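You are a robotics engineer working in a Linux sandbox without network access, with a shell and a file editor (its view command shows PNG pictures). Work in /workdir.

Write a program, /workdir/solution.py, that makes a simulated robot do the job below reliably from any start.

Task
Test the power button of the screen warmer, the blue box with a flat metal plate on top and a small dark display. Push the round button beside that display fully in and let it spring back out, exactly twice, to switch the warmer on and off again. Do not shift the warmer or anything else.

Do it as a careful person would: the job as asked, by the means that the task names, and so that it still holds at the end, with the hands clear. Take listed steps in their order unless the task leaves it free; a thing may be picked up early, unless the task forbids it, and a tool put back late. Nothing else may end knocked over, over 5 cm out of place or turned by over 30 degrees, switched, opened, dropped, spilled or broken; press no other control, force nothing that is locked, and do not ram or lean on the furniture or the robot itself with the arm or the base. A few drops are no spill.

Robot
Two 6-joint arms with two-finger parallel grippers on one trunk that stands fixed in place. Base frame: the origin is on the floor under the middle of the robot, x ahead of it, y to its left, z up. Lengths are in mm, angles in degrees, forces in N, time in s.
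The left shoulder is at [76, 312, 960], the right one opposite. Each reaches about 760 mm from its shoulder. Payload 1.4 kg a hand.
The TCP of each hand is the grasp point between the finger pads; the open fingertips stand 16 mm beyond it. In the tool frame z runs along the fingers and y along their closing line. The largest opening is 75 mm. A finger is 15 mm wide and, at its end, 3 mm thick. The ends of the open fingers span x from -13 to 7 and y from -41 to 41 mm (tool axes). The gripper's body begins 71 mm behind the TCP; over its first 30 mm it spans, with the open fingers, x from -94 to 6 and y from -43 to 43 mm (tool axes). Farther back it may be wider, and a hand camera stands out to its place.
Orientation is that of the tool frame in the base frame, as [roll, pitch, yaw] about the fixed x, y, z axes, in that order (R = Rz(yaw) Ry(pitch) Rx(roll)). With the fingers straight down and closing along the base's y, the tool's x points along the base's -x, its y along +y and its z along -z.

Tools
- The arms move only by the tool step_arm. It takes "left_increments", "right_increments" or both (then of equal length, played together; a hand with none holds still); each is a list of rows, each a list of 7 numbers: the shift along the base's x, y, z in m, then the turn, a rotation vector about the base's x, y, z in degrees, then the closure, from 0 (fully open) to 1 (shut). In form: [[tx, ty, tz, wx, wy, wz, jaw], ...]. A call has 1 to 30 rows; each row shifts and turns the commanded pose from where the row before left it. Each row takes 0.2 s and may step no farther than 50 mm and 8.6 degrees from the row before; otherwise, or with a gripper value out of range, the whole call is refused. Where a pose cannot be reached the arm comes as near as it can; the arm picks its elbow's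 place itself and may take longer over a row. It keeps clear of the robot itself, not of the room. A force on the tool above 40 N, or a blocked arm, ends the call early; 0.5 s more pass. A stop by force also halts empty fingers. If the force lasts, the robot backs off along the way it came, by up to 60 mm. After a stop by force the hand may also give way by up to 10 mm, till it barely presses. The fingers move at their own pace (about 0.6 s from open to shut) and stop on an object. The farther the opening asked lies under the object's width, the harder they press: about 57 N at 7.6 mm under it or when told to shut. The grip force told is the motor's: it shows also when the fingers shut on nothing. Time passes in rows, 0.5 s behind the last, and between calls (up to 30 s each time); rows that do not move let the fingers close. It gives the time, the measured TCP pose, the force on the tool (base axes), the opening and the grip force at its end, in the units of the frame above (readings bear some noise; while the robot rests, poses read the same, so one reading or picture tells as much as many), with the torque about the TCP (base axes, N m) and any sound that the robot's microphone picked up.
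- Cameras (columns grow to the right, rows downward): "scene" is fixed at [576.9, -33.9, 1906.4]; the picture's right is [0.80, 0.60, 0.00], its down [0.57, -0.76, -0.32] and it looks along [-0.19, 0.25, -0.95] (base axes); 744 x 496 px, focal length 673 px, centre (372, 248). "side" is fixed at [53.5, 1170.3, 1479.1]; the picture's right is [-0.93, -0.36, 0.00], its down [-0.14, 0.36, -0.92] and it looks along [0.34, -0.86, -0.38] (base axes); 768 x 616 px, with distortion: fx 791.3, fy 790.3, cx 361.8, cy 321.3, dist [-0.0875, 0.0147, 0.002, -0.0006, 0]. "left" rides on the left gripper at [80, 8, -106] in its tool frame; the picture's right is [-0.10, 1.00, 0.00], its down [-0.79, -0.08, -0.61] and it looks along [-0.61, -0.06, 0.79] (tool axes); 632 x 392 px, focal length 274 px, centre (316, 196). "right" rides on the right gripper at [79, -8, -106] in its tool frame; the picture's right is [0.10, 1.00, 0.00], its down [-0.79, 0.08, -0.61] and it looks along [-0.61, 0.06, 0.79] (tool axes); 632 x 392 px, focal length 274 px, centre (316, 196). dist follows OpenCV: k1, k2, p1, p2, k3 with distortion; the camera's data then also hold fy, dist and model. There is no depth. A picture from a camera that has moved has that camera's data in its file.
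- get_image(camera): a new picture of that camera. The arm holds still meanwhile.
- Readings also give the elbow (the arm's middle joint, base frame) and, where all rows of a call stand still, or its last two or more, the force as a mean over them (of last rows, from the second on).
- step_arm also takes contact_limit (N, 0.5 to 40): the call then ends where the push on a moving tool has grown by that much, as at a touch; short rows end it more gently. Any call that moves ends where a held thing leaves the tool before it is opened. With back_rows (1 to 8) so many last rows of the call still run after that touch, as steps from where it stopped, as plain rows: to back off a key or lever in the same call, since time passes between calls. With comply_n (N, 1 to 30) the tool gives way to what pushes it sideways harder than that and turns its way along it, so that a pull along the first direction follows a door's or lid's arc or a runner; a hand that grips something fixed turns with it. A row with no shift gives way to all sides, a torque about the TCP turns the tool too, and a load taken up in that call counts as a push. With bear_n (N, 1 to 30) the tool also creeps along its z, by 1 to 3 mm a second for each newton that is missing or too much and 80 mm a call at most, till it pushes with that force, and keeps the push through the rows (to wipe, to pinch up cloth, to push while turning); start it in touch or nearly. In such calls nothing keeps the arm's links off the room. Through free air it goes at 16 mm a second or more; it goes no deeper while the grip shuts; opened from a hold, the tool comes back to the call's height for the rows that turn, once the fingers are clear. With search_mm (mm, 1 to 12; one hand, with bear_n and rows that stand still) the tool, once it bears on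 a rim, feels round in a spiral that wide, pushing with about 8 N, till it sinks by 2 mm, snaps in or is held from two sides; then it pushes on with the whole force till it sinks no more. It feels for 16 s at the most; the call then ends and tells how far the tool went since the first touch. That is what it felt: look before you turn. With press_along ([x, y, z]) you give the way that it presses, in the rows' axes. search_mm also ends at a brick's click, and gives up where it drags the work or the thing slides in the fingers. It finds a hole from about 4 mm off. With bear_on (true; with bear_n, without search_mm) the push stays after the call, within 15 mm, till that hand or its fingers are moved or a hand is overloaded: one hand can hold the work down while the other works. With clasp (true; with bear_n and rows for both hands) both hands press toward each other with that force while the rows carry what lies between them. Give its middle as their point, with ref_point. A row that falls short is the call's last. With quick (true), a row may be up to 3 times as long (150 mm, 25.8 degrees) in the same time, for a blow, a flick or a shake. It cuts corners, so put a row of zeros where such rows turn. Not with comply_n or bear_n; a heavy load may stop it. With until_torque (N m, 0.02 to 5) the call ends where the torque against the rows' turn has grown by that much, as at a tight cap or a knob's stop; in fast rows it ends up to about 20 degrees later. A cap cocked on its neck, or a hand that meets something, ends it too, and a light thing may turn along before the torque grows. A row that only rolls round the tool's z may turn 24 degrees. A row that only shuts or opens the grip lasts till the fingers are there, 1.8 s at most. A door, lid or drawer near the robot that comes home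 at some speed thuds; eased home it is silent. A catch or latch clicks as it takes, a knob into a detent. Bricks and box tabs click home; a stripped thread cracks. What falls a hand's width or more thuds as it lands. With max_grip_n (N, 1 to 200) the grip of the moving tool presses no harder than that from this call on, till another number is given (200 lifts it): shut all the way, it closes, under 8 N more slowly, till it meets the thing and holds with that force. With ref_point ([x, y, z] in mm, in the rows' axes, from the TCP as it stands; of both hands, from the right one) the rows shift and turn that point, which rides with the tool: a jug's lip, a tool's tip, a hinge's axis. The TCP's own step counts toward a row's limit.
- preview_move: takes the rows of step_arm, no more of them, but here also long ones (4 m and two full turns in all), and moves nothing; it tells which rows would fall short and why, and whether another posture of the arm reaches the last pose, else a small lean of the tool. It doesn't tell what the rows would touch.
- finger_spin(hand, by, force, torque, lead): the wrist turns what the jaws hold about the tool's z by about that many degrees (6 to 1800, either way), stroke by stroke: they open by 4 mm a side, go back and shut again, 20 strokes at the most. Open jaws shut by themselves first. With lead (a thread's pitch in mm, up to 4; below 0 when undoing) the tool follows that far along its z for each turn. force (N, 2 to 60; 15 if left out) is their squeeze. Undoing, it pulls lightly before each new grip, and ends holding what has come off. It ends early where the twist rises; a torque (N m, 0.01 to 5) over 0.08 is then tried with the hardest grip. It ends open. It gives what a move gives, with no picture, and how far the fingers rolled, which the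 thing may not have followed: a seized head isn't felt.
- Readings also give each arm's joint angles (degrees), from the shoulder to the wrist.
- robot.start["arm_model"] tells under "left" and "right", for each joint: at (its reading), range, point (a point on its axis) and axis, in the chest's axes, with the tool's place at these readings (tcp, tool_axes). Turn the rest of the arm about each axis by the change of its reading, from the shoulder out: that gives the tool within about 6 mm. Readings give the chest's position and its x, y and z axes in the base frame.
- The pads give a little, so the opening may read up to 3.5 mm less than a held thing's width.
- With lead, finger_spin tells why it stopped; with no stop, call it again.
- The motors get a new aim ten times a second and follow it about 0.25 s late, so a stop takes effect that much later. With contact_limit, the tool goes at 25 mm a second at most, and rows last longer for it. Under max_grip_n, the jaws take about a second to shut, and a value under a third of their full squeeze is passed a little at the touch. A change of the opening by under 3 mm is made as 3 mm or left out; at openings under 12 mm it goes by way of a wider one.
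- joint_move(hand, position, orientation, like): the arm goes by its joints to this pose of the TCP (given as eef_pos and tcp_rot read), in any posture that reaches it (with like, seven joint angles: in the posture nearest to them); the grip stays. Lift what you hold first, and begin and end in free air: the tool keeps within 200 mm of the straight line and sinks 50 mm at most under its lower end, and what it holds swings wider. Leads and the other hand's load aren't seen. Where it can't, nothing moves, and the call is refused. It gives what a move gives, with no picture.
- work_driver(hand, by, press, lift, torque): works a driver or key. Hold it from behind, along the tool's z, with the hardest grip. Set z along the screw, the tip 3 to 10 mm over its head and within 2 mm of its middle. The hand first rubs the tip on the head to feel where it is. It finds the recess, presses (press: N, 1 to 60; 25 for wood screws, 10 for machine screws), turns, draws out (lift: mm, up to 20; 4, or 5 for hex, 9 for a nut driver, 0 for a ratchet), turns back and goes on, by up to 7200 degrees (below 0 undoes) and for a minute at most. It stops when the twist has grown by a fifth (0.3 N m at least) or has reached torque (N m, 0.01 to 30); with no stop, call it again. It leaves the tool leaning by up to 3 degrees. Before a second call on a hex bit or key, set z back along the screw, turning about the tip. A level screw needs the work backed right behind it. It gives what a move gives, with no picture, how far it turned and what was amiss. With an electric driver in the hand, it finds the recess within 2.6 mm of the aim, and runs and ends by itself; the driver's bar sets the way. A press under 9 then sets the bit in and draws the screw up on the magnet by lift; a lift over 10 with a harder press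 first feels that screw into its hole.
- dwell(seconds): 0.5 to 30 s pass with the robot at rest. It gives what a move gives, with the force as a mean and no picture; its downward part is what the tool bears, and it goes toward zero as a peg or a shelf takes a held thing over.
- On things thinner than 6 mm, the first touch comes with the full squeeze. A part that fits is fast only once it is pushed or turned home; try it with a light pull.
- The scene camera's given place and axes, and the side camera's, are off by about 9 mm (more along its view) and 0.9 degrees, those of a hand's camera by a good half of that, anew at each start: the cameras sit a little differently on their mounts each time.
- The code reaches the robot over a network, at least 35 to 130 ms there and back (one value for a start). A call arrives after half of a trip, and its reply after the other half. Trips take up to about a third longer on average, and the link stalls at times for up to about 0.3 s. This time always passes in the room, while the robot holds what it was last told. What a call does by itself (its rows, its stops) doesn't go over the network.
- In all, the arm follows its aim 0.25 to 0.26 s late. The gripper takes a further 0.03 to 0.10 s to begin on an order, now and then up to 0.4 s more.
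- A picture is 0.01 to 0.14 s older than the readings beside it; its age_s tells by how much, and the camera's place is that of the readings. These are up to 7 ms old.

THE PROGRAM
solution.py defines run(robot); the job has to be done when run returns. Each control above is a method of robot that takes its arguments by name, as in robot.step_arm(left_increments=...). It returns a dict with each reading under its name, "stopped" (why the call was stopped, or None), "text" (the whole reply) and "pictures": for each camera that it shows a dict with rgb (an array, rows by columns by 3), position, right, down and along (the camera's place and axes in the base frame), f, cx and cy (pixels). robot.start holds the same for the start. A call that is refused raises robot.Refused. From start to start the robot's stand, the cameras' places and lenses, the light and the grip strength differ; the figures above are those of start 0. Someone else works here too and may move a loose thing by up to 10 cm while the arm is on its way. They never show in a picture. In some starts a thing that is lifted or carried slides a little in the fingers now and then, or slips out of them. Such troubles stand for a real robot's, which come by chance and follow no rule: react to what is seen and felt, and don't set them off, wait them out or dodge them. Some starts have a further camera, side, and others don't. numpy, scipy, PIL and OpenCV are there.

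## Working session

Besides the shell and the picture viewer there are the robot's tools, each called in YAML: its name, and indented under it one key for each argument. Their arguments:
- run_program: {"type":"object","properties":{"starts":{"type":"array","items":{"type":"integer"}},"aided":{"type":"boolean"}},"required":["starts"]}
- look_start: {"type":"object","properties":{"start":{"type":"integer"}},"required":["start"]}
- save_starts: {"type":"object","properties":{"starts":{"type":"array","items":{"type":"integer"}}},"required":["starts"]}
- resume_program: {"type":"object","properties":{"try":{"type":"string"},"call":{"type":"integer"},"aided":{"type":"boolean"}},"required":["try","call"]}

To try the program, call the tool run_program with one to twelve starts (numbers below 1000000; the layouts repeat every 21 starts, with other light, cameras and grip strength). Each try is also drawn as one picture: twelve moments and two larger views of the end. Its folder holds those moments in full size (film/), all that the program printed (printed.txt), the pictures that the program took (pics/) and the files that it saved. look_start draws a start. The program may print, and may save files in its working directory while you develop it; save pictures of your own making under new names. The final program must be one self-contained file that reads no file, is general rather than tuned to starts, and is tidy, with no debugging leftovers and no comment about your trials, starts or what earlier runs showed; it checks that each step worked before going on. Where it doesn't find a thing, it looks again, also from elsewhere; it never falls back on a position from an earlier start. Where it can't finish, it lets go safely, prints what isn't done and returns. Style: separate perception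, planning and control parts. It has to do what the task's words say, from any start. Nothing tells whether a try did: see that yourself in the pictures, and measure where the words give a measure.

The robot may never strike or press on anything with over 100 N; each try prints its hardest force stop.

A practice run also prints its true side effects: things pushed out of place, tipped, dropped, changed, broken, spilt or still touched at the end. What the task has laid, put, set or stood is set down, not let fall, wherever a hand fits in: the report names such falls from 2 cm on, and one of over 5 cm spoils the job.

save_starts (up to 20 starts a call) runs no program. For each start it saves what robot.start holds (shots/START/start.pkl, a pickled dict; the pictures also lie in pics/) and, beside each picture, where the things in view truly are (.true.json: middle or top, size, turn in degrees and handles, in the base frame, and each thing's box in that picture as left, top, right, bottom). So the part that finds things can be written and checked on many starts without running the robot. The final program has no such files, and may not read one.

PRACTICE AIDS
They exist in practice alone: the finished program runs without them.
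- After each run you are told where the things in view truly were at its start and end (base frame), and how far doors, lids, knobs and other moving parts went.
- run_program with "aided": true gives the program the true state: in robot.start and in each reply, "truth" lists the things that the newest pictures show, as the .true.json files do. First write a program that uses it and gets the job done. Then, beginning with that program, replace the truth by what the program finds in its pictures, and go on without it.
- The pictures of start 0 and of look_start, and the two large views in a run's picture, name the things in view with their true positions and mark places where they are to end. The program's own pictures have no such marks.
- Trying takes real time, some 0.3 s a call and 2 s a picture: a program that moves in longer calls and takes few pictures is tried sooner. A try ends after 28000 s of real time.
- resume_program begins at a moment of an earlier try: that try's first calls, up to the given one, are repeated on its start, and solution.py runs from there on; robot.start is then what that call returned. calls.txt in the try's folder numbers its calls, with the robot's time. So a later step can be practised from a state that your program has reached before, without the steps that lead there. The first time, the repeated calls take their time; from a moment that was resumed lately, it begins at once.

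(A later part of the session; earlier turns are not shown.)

```bash
cd /workdir; ls; ls dev runs; cat dev/base.py; cat dev/perc.py; cat dev/exp2.py
```

```text
dev
dev_list.py
pics
runs
shots
solution.py
start0
dev:
ba.py
base.py
crop.py
exp1.py
exp2.py
kin.py
perc.py
reach.py
sheet.py
t1.py
t2.py
t3.py

runs:
003_start0
004_start0
004_start3
005_start0
006_start0
007_start0
import numpy as np, pickle
from scipy.spatial.transform import Rotation as Rot

def pose(r, h):
    return np.array(r[h+'_eef_pos'], float), Rot.from_euler('xyz', r[h+'_tcp_rot'], degrees=True)

def toolrot(pitch, yaw, roll=0):
    return Rot.from_euler('z', yaw, degrees=True)*Rot.from_euler('y', -pitch, degrees=True)*Rot.from_euler('xyz',[180,0,180],degrees=True)*Rot.from_euler('z', roll, degrees=True)

class Arm:
    def __init__(s, robot, h):
        s.robot, s.h = robot, h
        s.p, s.R = pose(robot.start, h); s.r = robot.start; s.log=[]; s.first=True
    def go(s, p, R=None, jaw=1, step=25, hold=2, quiet=False, preview=True, **kw):
        R = s.R if R is None else R
        d = np.array(p, float)-s.p; w = (R*s.R.inv()).as_rotvec(degrees=True)
        n = int(max(1, np.ceil(np.linalg.norm(d)/step), np.ceil(np.linalg.norm(w)/5)))
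        rows = [[*(d/n/1000), *(w/n), jaw]]*n + [[0,0,0,0,0,0,jaw]]*hold
        if preview:
            pv = s.robot.preview_move(**{s.h+'_increments': rows[:30]})
            if s.first: print('PREVIEW', {k:v for k,v in pv.items() if k!='pictures' and k!='truth'}); s.first=False
            if 'short' in pv['text']: print('PREVIEW', pv['text'])
        for i in range(0, len(rows), 30):
            s.r = s.robot.step_arm(**{s.h+'_increments': rows[i:i+30]}, **kw)
        s.p, s.R = np.array(p, float), R
        q, Q = pose(s.r, s.h)
        if not quiet: print(s.h, 'cmd', s.p.round(1), 'err', (q-s.p).round(1), (Q*s.R.inv()).as_rotvec(degrees=True).round(1), 'F', s.r[s.h+'_force'], s.r['stopped'], s.r[s.h+'_joint angles'])
        if 'out of reach' in s.r['text']: raise RuntimeError(s.r['text'])
        return s.r
    def shot(s, c=None, tag=''):
        r = s.robot.get_image(camera=c or s.h)
        s.log.append(dict(tag=tag, cam=c or s.h, pic=r['pictures'][c or s.h], truth=r.get('truth'), reading={k:v for k,v in s.r.items() if k not in('pictures','truth')}, cmd=(s.p.copy(), s.R.as_matrix())))
        return r['pictures'][c or s.h]
import cv2
import numpy as np
from scipy import ndimage
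from scipy.optimize import least_squares
from scipy.spatial.transform import Rotation as Rot

M = dict(right=-32.0, left=168.0, bottom=-22.0, fillet=4.0, d0=33.0, d1=79.0, dz0=-11.0, dz1=11.0, dx=-0.3, ring=8.0, proud=1.4)

def unit(v):
    v = np.asarray(v, float)
    return v / np.linalg.norm(v, axis=-1, keepdims=True)

class Shot:
    def __init__(self, picture):
        self.rgb = np.asarray(picture["rgb"], np.float32)
        self.f = float(picture["f"])
        self.centre = np.array([picture["cx"], picture["cy"]], float) - 0.5
        self.position = np.array(picture["position"], float)
        self.axes = Rot.from_matrix(np.array([picture["right"], picture["down"], picture["along"]], float).T)
    def project(self, p):
        p = np.asarray(p, float)
        return self.centre + self.f * p[..., :2] / np.maximum(p[..., 2:], 1e-3)
    def ray(self, px):
        px = (np.asarray(px, float) - self.centre) / self.f
        return np.concatenate([px, np.ones(px.shape[:-1] + (1,))], -1)

def sample(img, px):
    return ndimage.map_coordinates(img, [px[..., 1], px[..., 0]], order=1, mode="nearest")

def outline(eye, M=M):
    """returns points, tangents, outward, kind"""
    P, T, O, K = [], [], [], []
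    def add(p, t, o, k):
        P.append(p); T.append(np.broadcast_to(t, p.shape)); O.append(np.broadcast_to(o, p.shape)); K.append(np.full(len(p), k))
    def line(a, b, n): return np.linspace(a, b, n)
    X, Y, Z = np.eye(3)
    dx=M['dx']
    add(line([dx, M['d0']+2.5, M['dz0']], [dx, M['d1']-2.5, M['dz0']], 14), Y, -Z, 0)
    add(line([dx, M['d0']+2.5, M['dz1']], [dx, M['d1']-2.5, M['dz1']], 14), Y, Z, 1)
    add(line([dx, M['d0'], M['dz0']+2.5], [dx, M['d0'], M['dz1']-2.5], 10), Z, -Y, 2)
    add(line([dx, M['d1'], M['dz0']+2.5], [dx, M['d1'], M['dz1']-2.5], 10), Z, Y, 3)
    r = M['fillet']
    def rounded(a, b, n, t, o, k):
        c = line(a, b, n)
        nrm = unit(np.cross(c - eye, t)); nrm *= np.sign(nrm @ (o - X))[:, None]
        add(c + r * nrm, t, nrm, k)
    rounded([r, M['right']+5, M['bottom']+r], [r, M['left']-5, M['bottom']+r], 48, Y, -Z, 4)
    if eye[1] > M['right'] + 5: rounded([r, M['right']+r, M['bottom']+5], [r, M['right']+r, 16], 12, Z, -Y, 5)
    if eye[1] < M['left'] - 5: rounded([r, M['left']-r, M['bottom']+5], [r, M['left']-r, 16], 12, Z, Y, 6)
    a = np.linspace(0, 2*np.pi, 28, endpoint=False)
    o = np.stack([0*a, np.cos(a), np.sin(a)], 1)
    add(M['ring']*o - M['proud']*X, np.cross(X, o), o, 7)
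    return [np.concatenate(v) for v in (P, T, O, K)]

def measure(shot, R, t, reach, hidden, M=M):
    eye = R.inv().apply(-t)
    P, T, O, K = outline(eye, M)
    px = shot.project(R.apply(P) + t)
    tan = unit(shot.project(R.apply(P + 0.1*T) + t) - px)
    nrm = tan[:, ::-1] * [1, -1]
    nrm *= np.sign(np.sum(nrm * (shot.project(R.apply(P + 0.1*O) + t) - px), 1))[:, None]
    h, w = shot.rgb.shape[:2]
    ok = (px > 4).all(1) & (px < [w-5, h-5]).all(1) & ((R.apply(P)+t)[:, 2] > 10)
    if hidden is not None: ok &= sample(hidden.astype(np.float32), px) < 0.01
    step = 0.25
    s = np.arange(-reach-3, reach+3+1e-6, step)
    pts = px[:, None, None] + nrm[:, None, None]*s[None, :, None, None] + tan[:, None, None]*np.array([-0.8, 0, 0.8])[None, None, :, None]
    r, g, b = (sample(shot.rgb[..., c], pts).mean(2) for c in range(3))
    def d(v, order, sig=0.8): return ndimage.gaussian_filter1d(v, sig/step, axis=1, order=order, mode='nearest') / step**order
    resp = np.where((K < 4)[:, None], d(b, 1), np.where((K < 7)[:, None], -d(b - r, 1), -d(r, 2)))
    inner = np.abs(s) <= reach
    score = resp * inner * np.exp(-0.5*(s/(1.2*reach))**2)
    i = score.argmax(1); n = np.arange(len(i))
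    for _ in range(3):
        i = np.clip(i + (resp[n, np.minimum(i+1, len(s)-1)] > resp[n, i]) - 1*(resp[n, i-1] > resp[n, i]), 1, len(s)-2)
    a, m, c = resp[n, i-1], resp[n, i], resp[n, i+1]
    off = s[i] + step*np.clip(0.5*(a-c)/np.minimum(a-2*m+c, -1e-6), -1, 1)
    found = ok & (m > 3.0) & (np.abs(off) < reach)
    return P, K, px + nrm*off[:, None], nrm, ok, found, m

def fit(shot, R, t, hidden=None, reaches=(8, 4, 2, 1.5), M=M, use=None):
    R0 = R
    for reach in reaches:
        P, K, q, nrm, ok, found, m = measure(shot, R, t, reach, hidden, M)
        if use is not None: found = found & np.isin(K, use); ok = ok & np.isin(K, use)
        if found.sum() < 20: return None
        def res(x):
            Rx = Rot.from_rotvec(x[:3]/100) * R
            e = np.sum((shot.project(Rx.apply(P[found]) + t + x[3:6]) - q[found]) * nrm[found], 1) - x[6]*bleed[found]
            return np.r_[e, (Rx*R0.inv()).as_rotvec(degrees=True) * 0.02*reach, (x[6]-0.45)*reach]
        bleed = np.where(K<4, 1.0, np.where(K<7, 0.75, 0))
        sol = least_squares(res, np.r_[np.zeros(6),0.45], loss='cauchy', f_scale=0.2*reach, max_nfev=25)
        R, t = Rot.from_rotvec(sol.x[:3]/100) * R, t + sol.x[3:6]
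    e = np.sum((shot.project(R.apply(P) + t) - q) * nrm, 1) - sol.x[6]*bleed
    good = found & (np.abs(e) < 0.7)
    return dict(bias=sol.x[6], R=R, t=t, good=good, ok=ok, K=K, q=q, nrm=nrm, e=e, m=m, rms=np.sqrt(np.mean(e[good]**2)), support=good.sum()/ok.sum())

def blue_mask(rgb):
    r, g, b = cv2.GaussianBlur(rgb, (0, 0), 0.7).transpose(2, 0, 1)
    return (b - r > 0.22*b + 3) & (g > r) & (b > 0.97*g)

def detect(shot):
    blue = blue_mask(shot.rgb)
    labels, n = ndimage.label(blue)
    out = []
    for k, box in enumerate(ndimage.find_objects(labels), 1):
        body = labels == k
        if body.sum() < 300: continue
        hull = np.zeros(body.shape, np.uint8)
        cv2.fillConvexPoly(hull, cv2.convexHull(cv2.findNonZero(body.astype(np.uint8))), 1)
        level = np.median(shot.rgb[body][:, 2])
        holes, m = ndimage.label(ndimage.binary_fill_holes(body) & ~body)
        spots = [(np.argwhere(holes == j)[:, ::-1], np.median(shot.rgb[holes == j].max(1))) for j in range(1, m+1)]
        spots = [s for s in spots if len(s[0]) > 20]
        for disp, tone in spots:
            if tone > 0.5*level: continue
            for knob, _ in spots:
                if knob is disp or not 0.08 < len(knob)/len(disp) < 0.8: continue
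                out.append(seed(shot, disp, knob))
    return [o for o in out if o is not None]

def seed(shot, disp, knob):
    a, b = shot.axes.apply(shot.ray(np.array([knob.mean(0), disp.mean(0)])))
    best = None
    def res(x):
        R = shot.axes.inv() * Rot.from_euler('zyx', x[:3], degrees=True)
        t = x[3:]
        quad = shot.project(R.apply([[0, M['d0'], -11], [0, M['d1'], -11], [0, M['d1'], 11], [0, M['d0'], 11]]) + t)
        mo = cv2.moments(quad.astype(np.float32)*16)
        c = np.array([mo['m10'], mo['m01']])/max(mo['m00'],1e-6)/16
        cov = np.array([[mo['mu20'], mo['mu11']], [mo['mu11'], mo['mu02']]])/max(mo['m00'],1e-6)/256
        obs = np.cov(disp.T)
        return np.r_[shot.project(t + R.apply([-1,0,0])) - knob.mean(0), c - disp.mean(0), (cov - obs).ravel()/np.sqrt(np.trace(obs)), x[1:3]/5]
    ahead = np.degrees(np.arctan2(a[1], a[0]))
    depth = shot.f * 56/ np.linalg.norm(knob.mean(0)-disp.mean(0))
    for yaw in (-40, 0, 40):
        sol = least_squares(res, np.r_[ahead+yaw, 0, 0, shot.ray(knob.mean(0))*depth*np.cos(np.radians(yaw))], diff_step=1e-3, x_scale=[1,1,1,1,1,3], max_nfev=40)
        if best is None or sol.cost < best.cost: best = sol
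    if best.cost > 20: return None
    return shot.axes.inv() * Rot.from_euler('zyx', best.x[:3], degrees=True), best.x[3:], best.cost

def apex(grey, clear, guess, ahead):
    zoom, half = 4, 30
    def window(img):
        return cv2.resize(cv2.getRectSubPix(img, (2*half+1, 2*half+1), tuple(map(float,np.round(guess)))), None, fx=zoom, fy=zoom, interpolation=cv2.INTER_CUBIC)
    a, b = window(grey), window(clear)
    covered = a < 0.65*b
    if covered.sum() < 40*zoom**2: return None
    tone = np.median(a[covered])
    labels, n = ndimage.label((a < 0.5*(b+tone)) & (b > 1.5*tone))
    if n == 0: return None
    px = np.argwhere(labels == 1+np.argmax(np.bincount(labels.ravel())[1:]))[:, ::-1]
    px = (px+0.5)/zoom - 0.5 - half + np.round(guess)
    along = px @ ahead
    end = np.sort(along)[-6:].mean()
    cap = px[along > end-2.0].mean(0)
    return cap + ahead*(end - cap@ahead)

def fingertip(opened, shut, tcp, Rtool):
    g0, g1 = opened.rgb.mean(2), shut.rgb.mean(2)
    def cam(p): return shut.axes.inv().apply(tcp + Rtool.apply(p) - shut.position)
    across = unit(shut.project(cam([6, 10, 16])) - shut.project(cam([6, -10, 16])))
    ahead = np.array([across[1], -across[0]])
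    tip = apex(g1, g0, shut.project(cam([6, 0, 16])), ahead)
    ends = [apex(g0, g1, shut.project(cam([6, y, 16])), ahead) for y in (-39, 39)]
    if tip is None or any(e is None for e in ends): return None
    side = (shut.axes.inv()*Rtool).apply([0, 1, 0])
    r0, r1 = shut.ray(ends[0]), shut.ray(ends[1])
    d = np.linalg.lstsq(np.stack([-r0, r1], 1), 78*side, rcond=None)[0]
    depth = 78/np.linalg.norm((r1*(1+0.5*78*side[2]/142) - r0*(1-0.5*78*side[2]/142)))
    point = shut.ray(tip + 0.4*ahead)*depth
    tone = np.median(sample(g1, tip - ahead*np.arange(8, 30)[:, None]))
    labels, _ = ndimage.label(g1 < 1.6*tone)
    x, y = np.round(tip - 12*ahead).astype(int)
    mask = ndimage.binary_dilation(labels == labels[y, x], iterations=3)
    return dict(point=point, mask=mask, px=tip, ends=ends, nominal=cam([6, 0, 16]), d=d)

def reseed(shot, R, t):
    blue = blue_mask(shot.rgb)
    holes, m = ndimage.label(ndimage.binary_fill_holes(blue) & ~blue)
    area = np.pi*100*(shot.f/t[2])**2*abs(R.apply([1,0,0])@t)/t[2]
    out=[]
    for j in range(1, m+1):
        px = np.argwhere(holes == j)[:, ::-1]
        if 0.6*area < len(px) < 1.8*area:
            out.append((R, shot.ray(px.mean(0))*t[2] + R.apply([1,0,0])))
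    return out

def ring_shift(shot, r, hidden):
    R,t=r['R'],r['t']
    a = np.linspace(0, 2*np.pi, 48, endpoint=False)
    o = np.stack([0*a, np.cos(a), np.sin(a)], 1)
    xs=np.arange(-2.5,1.5,0.05); out=[]
    red=cv2.GaussianBlur(shot.rgb[...,0],(0,0),0.5)
    for x in xs:
        px=[shot.project(R.apply(rr*o+[x,0,0])+t) for rr in (6.5,8,9.5)]
        ok=sample(hidden.astype(np.float32),shot.project(R.apply(8*o)+t))<0.01
        v=[sample(red,p)[ok] for p in px]
        out.append(np.mean(v[1]-0.5*(v[0]+v[2])))
    i=int(np.argmax(out)); return xs[i]+1.4, out[i]

def truth(r, name):
    t=[t for t in r.get('truth',[]) if t['name']==name]
    return t[0] if t else {}

def run(robot):
    np.set_printoptions(suppress=True,precision=2,linewidth=200)
    L = Arm(robot,'left')
    try:
        L.go([440,240,1090], toolrot(48,-20,0), jaw=0, step=35); a=Shot(L.shot(tag='survey open'))
        L.go(L.p, jaw=1, hold=4); b=Shot(L.shot(tag='survey shut'))
        tip=fingertip(a,b,*pose(L.r,'left')); print(tip['point'],tip['nominal'])
        R,t,_=detect(b)[0]; r=fit(b,R,t)
        st=dict(R=b.axes*r['R'], t=b.position+b.axes.apply(r['t']))
        def look(tag='', use=None):
            s=Shot(L.shot(tag=tag))
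            seed0=(s.axes.inv()*st['R'], s.axes.inv().apply(st['t']-s.position))
            rs=[fit(s,*c,tip['mask'], reaches=(8,4,2,1.5), use=use) for c in [seed0]+reseed(s,*seed0)]
            r=max([r for r in rs if r],key=lambda r:r['good'].sum())
            st['ring']=np.round(ring_shift(s,r,tip['mask']),2)
            assert r['support']>0.7, r['support']
            st.update(R=s.axes*r['R'], t=s.position+s.axes.apply(r['t']))
            st['e']=r['R'].inv().apply(tip['point']-r['t']); st['r']=r
            return st['e']
        want=toolrot(55,-20,80)
        for g in ([-90,70,60],[-55,30,25]):
            R=st['R']*want
            L.go(st['t']+st['R'].apply(g)-R.apply([6,0,16]), R); print('e',look())
        for g in ([-38,12,10],[-26,3,2],[-18,1,0],[-12,1,0],[-7,1,0]):
            L.go(L.p+st['R'].apply(g-st['e']), step=10); print('e',look())
        p0=L.p.copy(); q0=pose(L.r,'left')[0]
        def step(d,tag):
            r=L.go(L.p+st['R'].apply(d), quiet=True, preview=False)
            e=look(tag, use=range(7))
            extra=[l for l in r['text'].split('\n') if not l.startswith(('left_','right_','chest','time','left joints'))]
            print(tag,'cmd',st['R'].inv().apply(L.p-p0).round(1),'e',e,'ring',st['ring'][0],'read',st['R'].inv().apply(pose(r,'left')[0]-q0).round(1),'F',r['left_force'],'now',truth(r,'button').get('now'),truth(r,'button').get('centre'),truth(L.log[-1],'screen warmer').get('yaw'),'W',st['t'].round(1),extra)
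            return e
        for k in range(34):
            e=st['e']
            d=np.array([1.0,0,0])
            if e[0]>-4.2: d=np.array([1.0,0.25,1.3])
            d[1:]+=np.clip(0.5*(np.array([1.0,0])-e[1:]),-1.5,1.5)
            step(d,f'in {k}')
            if truth(L.r,'button').get('centre',[670])[0]>674: break
        back=p0-L.p
        for k in range(10):
            step(st['R'].inv().apply(back/10),f'out {k}')
        for k in range(5):
            step([-3,0,0],f'out {k+10}')
        L.go(L.p+[-60,10,60]); L.shot()
    finally:
        pickle.dump(L.log, open('log.pkl','wb'))
```

```bash
cd /workdir; cat dev/kin.py; cat dev/sheet.py; cat dev/crop.py; ls shots/0 shots/0/pics; cat shots/0/pics/*left*.true.json | head -80
```

```text
import numpy as np, pickle
from scipy.spatial.transform import Rotation as Rot
from scipy.optimize import least_squares
def toolrot(pitch, yaw, roll=0):
    return Rot.from_euler('z', yaw, degrees=True)*Rot.from_euler('y', -pitch, degrees=True)*Rot.from_euler('xyz',[180,0,180],degrees=True)*Rot.from_euler('z', roll, degrees=True)
class Kin:
    def __init__(s, start, h):
        m=start['arm_model'][h]; s.m=m; s.c=np.array(start['chest position'])
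        s.idx=[i for i in range(7) if np.linalg.norm(m['axis'][i])>0.5]
        s.q0=np.array(m['at'])[s.idx]; s.rng=np.array(m['range'])[s.idx]
    def fk(s,q,pts=False):
        m=s.m; R=Rot.identity(); t=np.zeros(3); P=[];A=[]
        for k,i in enumerate(s.idx):
            a=np.array(m['axis'][i]); a/=np.linalg.norm(a); p=np.array(m['point'][i])
            P.append(R.apply(p)+t+s.c); A.append(R.apply(a))
            Ri=Rot.from_rotvec(a*np.radians(q[k]-s.q0[k]))
            t=R.apply(p-Ri.apply(p))+t; R=R*Ri
        T=R.apply(m['tcp'])+t+s.c; Q=R*Rot.from_matrix(np.array(m['tool_axes']).T)
        return (T,Q,np.array(P),np.array(A)) if pts else (T,Q)
    def ik(s,p,R,q=None):
        q=s.q0 if q is None else q
        def f(q):
            T,Q=s.fk(q); return np.r_[T-p,(Q*R.inv()).as_rotvec(degrees=True)*3]
        r=least_squares(f,np.clip(q,s.rng[:,0]+.01,s.rng[:,1]-.01),bounds=s.rng.T)
        return r.x, np.linalg.norm(r.fun)
if __name__=='__main__':
    np.set_printoptions(suppress=True,precision=2)
    st=pickle.load(open('shots/0/start.pkl','rb'))
    for h in ['left','right']:
        K=Kin(st,h)
        for y in [182,82,-18,-118]:
            for pitch,yaw in [(45,-20),(45,0),(45,20)]:
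                R=toolrot(pitch,yaw); p=np.array([670,y,928])-R.apply([0,0,16])
                q,e=K.ik(p,R); T,Q,P,A=K.fk(q,True)
                arm=[np.cross(A[i],np.array([670,y,928])-P[i])[0] for i in range(6)]
                print(h,y,pitch,yaw,q,round(e,1),'arms x',np.round(arm))
import sys, pickle, numpy as np
from PIL import Image, ImageDraw
log=pickle.load(open(sys.argv[1],'rb'))
idx=eval(sys.argv[2]) if len(sys.argv)>2 else range(len(log))
L=[(i,log[i]) for i in idx if log[i]['cam'] in('left','right')]
c=3; W=Image.new('RGB',(632*c,392*((len(L)+c-1)//c)))
for j,(i,e) in enumerate(L):
    im=Image.fromarray(e['pic']['rgb']).rotate(180); ImageDraw.Draw(im).text((5,5),f"{i} {e['tag']}",fill=(255,0,0))
    W.paste(im,(632*(j%c),392*(j//c)))
W.save('pics/a.png')
import sys, pickle, numpy as np
from PIL import Image, ImageDraw
log=pickle.load(open(sys.argv[1],'rb'))
idx=eval(sys.argv[2]); box=eval(sys.argv[3]) if len(sys.argv)>3 else (270,190,400,392)
z=int(sys.argv[4]) if len(sys.argv)>4 else 3
w,h=(box[2]-box[0])*z,(box[3]-box[1])*z
c=max(1,1950//w); W=Image.new('RGB',(w*c,h*((len(idx)+c-1)//c)))
for j,i in enumerate(idx):
    e=log[i]
    im=Image.fromarray(e['pic']['rgb']).rotate(180).crop(box).resize((w,h),Image.BICUBIC); ImageDraw.Draw(im).text((5,5),f"{i} {e['tag']}",fill=(255,0,0))
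    W.paste(im,(w*(j%c),h*(j//c)))
W.save('pics/b.png')
shots/0:
pics
start.pkl

shots/0/pics:
000_left.json
000_left.png
000_left.true.json
000_right.json
000_right.png
000_right.true.json
000_scene.json
000_scene.png
000_scene.true.json
000_side.json
000_side.png
000_side.true.json
{"time_s": 0.0, "things": [{"name": "button", "centre": [670.0, 82.0, 928.0], "handles": [[669.0, 82.0, 928.0]], "moves": "slides", "axis": [1.0, 0.0, 0.0], "now": -0.0, "shut_open": [0.0, 2.0], "box": [127, 358, 139, 370]}, {"name": "red lead plug", "centre": [352.0, 419.0, 904.0], "size": [9.0, 46.0, 8.0], "yaw": -125.0, "tilt": 0, "foot_top_z": [900.0, 908.0], "box": [263, 193, 283, 222]}, {"name": "pot lid", "centre": [425.0, 405.0, 961.0], "size": [69.0, 68.0, 8.0], "yaw": -90.0, "tilt": 0, "foot_top_z": [957.0, 965.0], "box": [247, 268, 302, 306]}, {"name": "times key", "centre": [409.0, -71.0, 915.0], "handles": [[409.0, -71.0, 918.0]], "moves": "slides", "axis": [0.0, 0.0, -1.0], "now": -0.0, "shut_open": [0.0, 2.0]}, {"name": "minus key", "centre": [385.0, -71.0, 915.0], "handles": [[385.0, -71.0, 918.0]], "moves": "slides", "axis": [0.0, 0.0, -1.0], "now": -0.0, "shut_open": [0.0, 2.0]}, {"name": "phone battery", "centre": [415.0, 488.0, 902.0], "size": [49.0, 60.0, 4.0], "yaw": -102.0, "tilt": 0, "foot_top_z": [900.0, 904.0], "box": [317, 217, 361, 251]}, {"name": "divide key", "centre": [433.0, -71.0, 915.0], "handles": [[433.0, -71.0, 918.0]], "moves": "slides", "axis": [0.0, 0.0, -1.0], "now": -0.0, "shut_open": [0.0, 2.0]}, {"name": "plus key", "centre": [361.0, -71.0, 915.0], "handles": [[361.0, -71.0, 918.0]], "moves": "slides", "axis": [0.0, 0.0, -1.0], "now": -0.0, "shut_open": [0.0, 2.0]}, {"name": "yellow pot", "centre": [425.0, 405.0, 931.0], "size": [64.0, 62.0, 62.0],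 "yaw": -90.0, "tilt": 0, "foot_top_z": [900.0, 962.0], "box": [247, 232, 300, 278]}, {"name": "6 key", "centre": [409.0, -47.0, 915.0], "handles": [[409.0, -47.0, 918.0]], "moves": "slides", "axis": [0.0, 0.0, -1.0], "now": -0.0, "shut_open": [0.0, 2.0]}, {"name": "3 key", "centre": [385.0, -47.0, 915.0], "handles": [[385.0, -47.0, 918.0]], "moves": "slides", "axis": [0.0, 0.0, -1.0], "now": -0.0, "shut_open": [0.0, 2.0]}, {"name": "9 key", "centre": [433.0, -47.0, 915.0], "handles": [[433.0, -47.0, 918.0]], "moves": "slides", "axis": [0.0, 0.0, -1.0], "now": -0.0, "shut_open": [0.0, 2.0]}, {"name": "equals key", "centre": [361.0, -47.0, 915.0], "handles": [[361.0, -47.0, 918.0]], "moves": "slides", "axis": [0.0, 0.0, -1.0], "now": -0.0, "shut_open": [0.0, 2.0]}, {"name": "calculator", "centre": [415.0, -35.0, 907.0], "size": [104.0, 148.0, 14.0], "yaw": -90.0, "tilt": 0, "foot_top_z": [900.0, 914.0], "box": [0, 286, 31, 317]}, {"name": "tweezer arm", "centre": [413.0, 626.0, 904.0], "moves": "turns", "axis": [0.0, -0.03, -1.0], "pivot": [415.0, 584.0, 906.0], "now": -0.0, "shut_open": [0.0, 4.0], "box": [462, 214, 499, 220]}, {"name": "curved tweezers", "centre": [419.0, 630.0, 905.0], "size": [116.0, 6.0, 11.0], "yaw": 88.0, "tilt": 2, "foot_top_z": [898.0, 913.0], "box": [467, 219, 497, 224]}]}
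```

View /workdir/start0/pics/000_scene.png

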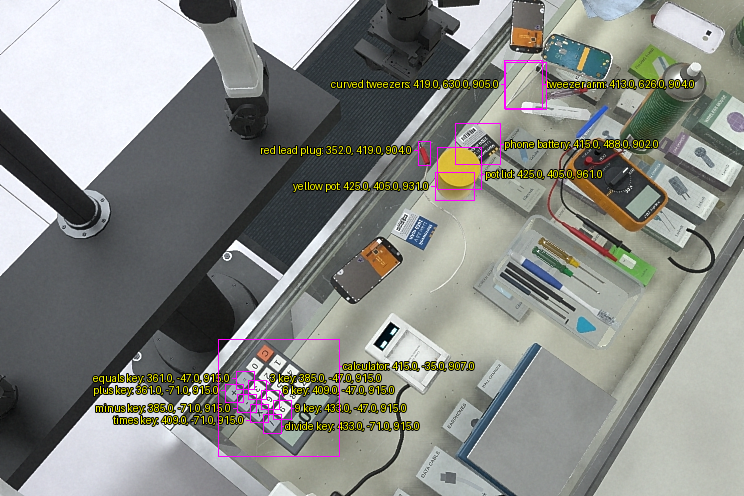

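```bash
cd /workdir; ls runs/007_start0 runs/007_start0/* | head -40; cut -c1-230 runs/007_start0/printed.txt | head -80; python dev/sheet.py runs/007_start0/log.pkl '[0,1,2,3,4,5,8,14,20]'
```

```text
runs/007_start0/calls.txt
runs/007_start0/film.png
runs/007_start0/log.pkl
runs/007_start0/printed.txt
runs/007_start0/solution.py

runs/007_start0:
calls.txt
film
film.png
log.pkl
pics
printed.txt
solution.py

runs/007_start0/film:
00_0s.png
01_5s.png
02_17s.png
03_22s.png
04_32s.png
05_37s.png
06_47s.png
07_52s.png
08_63s.png
09_68s.png
10_78s.png
11_80s.png

runs/007_start0/pics:
000_left.json
000_left.png
000_right.json
000_right.png
000_scene.json
000_scene.png
000_side.json
000_side.png
003_left.json
003_left.png
PREVIEW {'stopped': None, 'text': 'every row is in reach', 'every row is in reach': ''}
left cmd [ 440.  240. 1090.] err [-1.5  0.5  2.3] [-0.3 -0.1 -0.2] F [0.3, 1.0, 0.6] None [5.2, -5.9, 0.0, 95.1, 43.7, 78.7, -10.0]
left cmd [ 440.  240. 1090.] err [-1.2  0.7  2.5] [-0.4 -0.2 -0.1] F [1.2, -0.4, 1.0] None [5.1, -5.9, 0.0, 95.1, 43.6, 78.7, -9.9]
[ -1.36 -18.03 139.5 ] [ -1.11 -16.56 142.01]
left cmd [558.2 145.7 972.4] err [-1.3  2.1  3.1] [-0.5  0.4  0.3] F [-1.9, 1.6, 0.3] None [21.6, 17.3, 0.0, 104.0, 8.2, 89.6, -76.0]
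e [-109.47   65.     57.68]
left cmd [608.1 116.  938.1] err [-2.9  2.5  1.8] [-0.3  0.6  0.1] F [-5.1, 2.5, -0.4] None [22.9, 31.4, 0.0, 91.6, 7.0, 90.7, -76.3]
e [-61.42  35.29  21.91]
left cmd [630.4  92.7 924.3] err [0.3 1.  5.6] [-0.3 -0.3 -0.3] F [-3.6, 2.4, 0.4] None [24.4, 39.0, 0.0, 82.4, 7.7, 91.9, -75.8]
e [-35.94   9.67  12.16]
left cmd [639.5  85.9 913.4] err [-1.3  1.8  3.3] [-0.   0.1 -0.2] F [-5.1, 3.5, 0.9] None [24.7, 42.2, 0.0, 79.6, 7.9, 92.1, -75.7]
e [-28.4    3.62  -1.35]
left cmd [650.   83.4 913.9] err [-0.2  0.4  6.3] [-0.4 -0.5 -0.2] F [-5.4, 3.3, -1.4] None [24.6, 44.5, 0.0, 75.3, 9.2, 92.1, -75.7]
e [-17.62  -1.67   2.22]
left cmd [655.4  86.1 911.2] err [-1.3 -1.5  5.8] [-0.3 -0.4 -0. ] F [-4.7, 0.5, -0.4] None [24.4, 45.7, 0.0, 73.9, 9.5, 92.1, -75.7]
e [-13.76  -2.47  -0.71]
left cmd [662.1  89.6 911.3] err [-1.  -0.4  6.7] [-0.3 -0.4  0.4] F [-4.8, 1.6, -0.3] None [23.6, 46.8, 0.0, 71.8, 10.4, 91.8, -76.0]
e [-6.87  2.87  0.04]
in 0 cmd [ 1.  -0.9 -0. ] e [-5.86  2.46 -0.21] ring -0.1 read [ 1.1 -0.4 -0.5] F [-6.1, 2.6, -0.5] now -0.0 [670.0, 82.0, 928.0] -90.0 W [680.8  91.2 906.1] []
in 1 cmd [ 2.  -1.7  0.1] e [-4.4   1.94  0.49] ring -0.1 read [ 2.6 -1.   0.1] F [-6.1, 1.6, 0.6] now -0.0 [670.0, 82.0, 928.0] -90.0 W [680.9  91.3 905.9] []
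in 2 cmd [ 3.  -2.1 -0.2] e [-3.65  1.6   0.03] ring -0.1 read [ 3.4 -1.5 -0.2] F [-5.7, 2.0, 0.5] now -0.0 [670.0, 82.0, 928.0] -90.0 W [681.   91.  905.9] []
in 3 cmd [ 4.  -2.2  1.1] e [-3.46  1.46 -0.67] ring -0.05 read [ 3.5 -1.6 -0.6] F [-7.4, 2.2, -1.2] now -0.0 [670.0, 82.0, 928.0] -90.0 W [681.1  91.  906.2] []
in 4 cmd [ 5.  -2.2  2.8] e [-3.53  1.35 -1.02] ring -0.05 read [ 3.7 -1.5 -1. ] F [-7.3, 2.3, -0.1] now 0.0 [670.0, 82.0, 928.0] -90.0 W [681.2  91.1 906.1] []
in 5 cmd [ 6.  -2.1  4.6] e [-3.17  0.98 -0.32] ring 0.2 read [ 4.  -1.8  0. ] F [-7.1, 2.6, -0.3] now 0.3 [671.0, 82.0, 928.0] -90.0 W [680.9  91.2 906.3] []
in 6 cmd [ 7.  -1.8  6. ] e [-2.7   0.32  0.2 ] ring 0.5 read [ 4.5 -2.   0.9] F [-7.4, 2.1, 0.1] now 0.6 [671.0, 82.0, 928.0] -90.0 W [680.9  91.5 906.5] ['heard: click']
in 7 cmd [ 8.  -1.3  7.3] e [-2.26 -0.1   0.7 ] ring 0.9 read [ 4.8 -2.4  1.4] F [-7.0, 3.1, -0.2] now 1.0 [671.0, 82.0, 928.0] -90.0 W [681.   91.7 906.7] []
in 8 cmd [ 8.9 -0.5  8.2] e [-2.12  0.55  0.43] ring 1.0 read [ 4.9 -1.9  1.5] F [-7.3, 1.8, -0.2] now 1.0 [671.0, 82.0, 928.0] -90.0 W [680.7  91.8 907. ] []
in 9 cmd [10.   0.   9.3] e [-2.13  0.34  1.15] ring 1.05 read [ 4.8 -1.7  2.1] F [-8.2, 2.0, -0.4] now 1.0 [671.0, 82.0, 928.0] -90.0 W [680.7  91.7 906.9] []
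in 10 cmd [11.   0.6 10. ] e [-2.27  0.7  -0.3 ] ring 0.95 read [ 4.8 -1.3  0.9] F [-9.2, 2.1, 0.0] now 1.0 [671.0, 82.0, 928.0] -90.0 W [680.7  91.8 906.9] []
in 11 cmd [12.   1.  11.5] e [-2.33  0.93 -0.1 ] ring 0.9 read [ 4.9 -1.1  1.3] F [-9.1, 3.7, -0.2] now 1.0 [671.0, 82.0, 928.0] -90.0 W [680.9  91.7 907.3] []
in 12 cmd [13.   1.3 12.8] e [-2.33  1.19  0.15] ring 1.0 read [ 4.9 -1.   1.6] F [-10.0, 2.1, -0.3] now 1.0 [671.0, 82.0, 928.0] -90.0 W [680.8  91.9 907.1] []
in 13 cmd [14.   1.4 14. ] e [-2.24  1.14 -0.5 ] ring 1.0 read [ 4.9 -1.   1.2] F [-9.3, 3.8, -1.7] now 1.0 [671.0, 82.0, 928.0] -90.0 W [681.1  92.  907.3] []
in 14 cmd [14.9  1.6 15.6] e [-2.37  1.3  -0.37] ring 0.95 read [ 4.9 -0.9  1.4] F [-10.1, 2.4, 0.0] now 1.0 [671.0, 82.0, 928.0] -90.0 W [681.   91.8 907.4] []
in 15 cmd [16.   1.7 17. ] e [-2.15  1.01 -0.52] ring 1.05 read [ 5.  -1.   1.7] F [-10.9, 2.9, -1.3] now 1.0 [671.0, 82.0, 928.0] -90.0 W [680.8  92.  907.6] []
in 16 cmd [17.   1.9 18.6] e [-2.28  1.16 -0.35] ring 1.05 read [ 4.9 -1.   1.9] F [-10.0, 2.4, -0.4] now 1.0 [671.0, 82.0, 928.0] -90.0 W [680.8  92.2 907.6] []
in 17 cmd [18.   2.1 20.1] e [-2.25  1.12 -0.06] ring 1.0 read [ 5.  -1.   2.3] F [-12.4, 2.9, -1.5] now 1.0 [671.0, 82.0, 928.0] -90.0 W [680.6  92.  907.5] []
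in 18 cmd [19.   2.3 21.4] e [-2.22  1.02 -0.13] ring 1.05 read [ 5.  -1.1  2.4] F [-11.9, 2.9, -1.0] now 1.0 [671.0, 82.0, 928.0] -90.0 W [680.8  92.1 908. ] []
in 19 cmd [20.   2.5 22.8] e [-2.3   1.03  0.24] ring 0.95 read [ 5.1 -1.1  2.8] F [-12.0, 3.5, 0.0] now 1.0 [672.0, 82.0, 928.0] -90.0 W [680.6  92.3 907.7] []
in 20 cmd [21.   2.7 24. ] e [-2.36  0.97  0.08] ring 1.0 read [ 5.  -1.1  3.2] F [-12.2, 3.0, -0.8] now 1.0 [672.0, 82.0, 928.0] -90.0 W [680.7  92.  907.9] []
in 21 cmd [22.   3.  25.2] e [-2.31  0.94  0.07] ring 1.0 read [ 5.1 -1.1  3.4] F [-12.5, 3.3, -0.9] now 1.0 [672.0, 82.0, 928.0] -90.0 W [680.7  92.  907.9] []
in 22 cmd [23.   3.2 26.5] e [-2.33  0.91  0.14] ring 1.0 read [ 5.2 -1.   3.7] F [-10.9, 1.9, 0.2] now 1.1 [672.0, 82.0, 928.0] -90.0 W [680.9  92.3 908.3] []
in 23 cmd [24.   3.5 27.7] e [-2.43  0.94  0.11] ring 0.95 read [ 5.3 -1.   3.8] F [-12.8, 3.4, -0.2] now 1.1 [672.0, 82.0, 928.0] -90.0 W [680.9  92.2 908.2] []
in 24 cmd [25.   3.8 29. ] e [-2.34  0.84  0.08] ring 1.0 read [ 5.4 -1.1  3.7] F [-14.0, 4.0, -1.1] now 1.1 [672.0, 82.0, 928.0] -90.0 W [680.8  92.2 908.5] []
in 25 cmd [26.   4.1 30.2] e [-2.42  0.89  0.2 ] ring 1.0 read [ 5.4 -1.1  3.9] F [-14.6, 2.6, -1.8] now 1.1 [672.0, 82.0, 928.0] -90.0 W [680.8  92.3 908.4] []
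in 26 cmd [27.   4.3 31.4] e [-2.41  0.9   0.45] ring 0.95 read [ 5.8 -1.2  4.2] F [-15.4, 3.5, -1.3] now 1.1 [672.0, 82.0, 928.0] -90.0 W [681.3  92.1 908.4] []
in 27 cmd [28.   4.5 32.5] e [-2.37  1.    0.86] ring 1.0 read [ 6.3 -1.2  4.8] F [-13.6, 2.9, 0.0] now 1.1 [673.0, 82.0, 928.0] -90.0 W [681.8  91.8 908.9] []
in 28 cmd [29.1  4.7 33.3] e [-2.25  0.87  1.04] ring 1.05 read [ 7.1 -1.6  5.2] F [-13.5, 2.6, -2.4] now 1.1 [673.0, 81.0, 928.0] -90.0 W [682.4  91.8 908.9] []
in 29 cmd [30.1  4.8 34.1] e [-2.28  1.13  2.27] ring 1.0 read [ 8.1 -1.8  6.5] F [-13.1, 2.2, -1.4] now 1.1 [674.0, 81.0, 928.0] -89.0 W [683.3  91.2 909. ] []
in 30 cmd [31.2  4.9 34.3] e [-2.29  1.07  2.35] ring 1.0 read [ 9.2 -2.1  6.7] F [-14.1, 1.8, -0.9] now 1.1 [675.0, 80.0, 928.0] -89.0 W [684.3  90.8 908.7] []
out 0 cmd [28.   4.3 30.9] e [-2.22  1.03 -0.54] ring 1.05 read [ 8.9 -2.3  4. ] F [-2.6, -2.3, 1.6] now 1.1 [675.0, 80.0, 928.0] -89.0 W [684.1  90.9 908.9] []
out 1 cmd [24.9  3.9 27.4] e [-2.25  1.15 -6.82] ring 1.0 read [ 9.3 -2.1 -2.5] F [0.2, -2.5, 1.5] now 1.0 [675.0, 80.0, 928.0] -89.0 W [684.5  91.  908.8] []
out 2 cmd [21.8  3.4 24. ] e [ -2.2    1.41 -11.77] ring -0.05 read [ 9.3 -1.8 -7.6] F [3.5, -3.2, 0.9] now -0.0 [674.0, 80.0, 928.0] -89.0 W [684.9  90.8 908.6] []
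out 3 cmd [18.7  2.9 20.6] e [ -2.08   2.15 -13.1 ] ring -0.0 read [ 9.2 -1.3 -9.4] F [3.2, -3.2, 0.2] now -0.0 [674.0, 80.0, 928.0] -89.0 W [684.7  91.  908.5] []
out 4 cmd [15.6  2.5 17.1] e [ -2.43   3.75 -12.63] ring -0.1 read [ 9.1 -0.2 -9.6] F [4.5, -1.9, -0.6] now -0.0 [674.0, 80.0, 928.0] -89.0 W [685.1  90.3 907.8] []
out 5 cmd [12.5  2.  13.7] e [ -2.35   4.62 -11.22] ring -0.1 read [ 9.1  0.6 -8.5] F [5.5, -3.5, -0.3] now -0.0 [674.0, 80.0, 928.0] -89.0 W [684.7  90.3 907.8] []
out 6 cmd [ 9.4  1.5 10.3] e [ -2.32   6.05 -11.43] ring -0.1 read [ 8.6  1.2 -9.2] F [5.6, -2.9, 0.1] now -0.0 [674.0, 80.0, 928.0] -89.0 W [684.8  89.5 907.6] []
out 7 cmd [6.2 1.  6.8] e [ -2.67   7.35 -10.21] ring -0.05 read [ 7.8  1.4 -8.4] F [6.6, -3.5, 0.1] now -0.0 [674.0, 80.0, 928.0] -89.0 W [684.   88.1 907.1] []
out 8 cmd [3.1 0.5 3.4] e [ -5.61   9.16 -14.09] ring -0.1 read [  4.4   2.3 -12.6] F [5.3, -1.2, -0.3] now -0.0 [674.0, 80.0, 928.0] -89.0 W [684.   87.4 907. ] []
out 9 cmd [-0.  0. -0.] e [ -7.85   9.5  -16.47] ring -0.1 read [  2.5   2.4 -15.4] F [6.4, -2.2, -0.2] now -0.0 [674.0, 80.0, 928.0] -89.0 W [684.2  87.5 906.9] []
out 10 cmd [-3. -0. -0.] e [-11.17   8.73 -16.66] ring -0.05 read [ -0.6   1.7 -15.6] F [6.7, -2.1, -0.8] now -0.0 [674.0, 80.0, 928.0] -89.0 W [684.4  87.2 906.4] []
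out 11 cmd [-6.  0. -0.] e [-14.05   8.93 -16.08] ring -0.05 read [ -3.5   2.  -15.4] F [6.2, -1.3, -0.5] now -0.0 [674.0, 80.0, 928.0] -89.0 W [684.1  87.1 906. ] []
out 12 cmd [-9. -0. -0.] e [-16.68   9.85 -15.91] ring -0.1 read [ -6.1   2.6 -15.5] F [7.2, -2.0, -0.2] now -0.0 [674.0, 80.0, 928.0] -89.0 W [684.1  86.9 906. ] []
out 13 cmd [-12.   0.  -0.] e [-20.14   9.28 -15.46] ring -0.1 read [ -9.8   2.1 -15.3] F [4.7, -1.3, -1.3] now -0.0 [674.0, 80.0, 928.0] -89.0 W [684.2  87.3 905.7] []
out 14 cmd [-15.   0.  -0.] e [-22.52   8.41 -14.48] ring -0.05 read [-12.4   1.2 -14.6] F [5.3, -2.0, -1.0] now -0.0 [674.0, 80.0, 928.0] -89.0 W [684.   87.1 905.2] []
left cmd [587.2  99.2 972.5] err [ 4.4 -0.6 -0.6] [-0.2 -0.2 -0.4] F [4.4, -1.7, -0.1] None [25.9, 28.2, 0.0, 89.7, 11.4, 93.0, -74.9]
```

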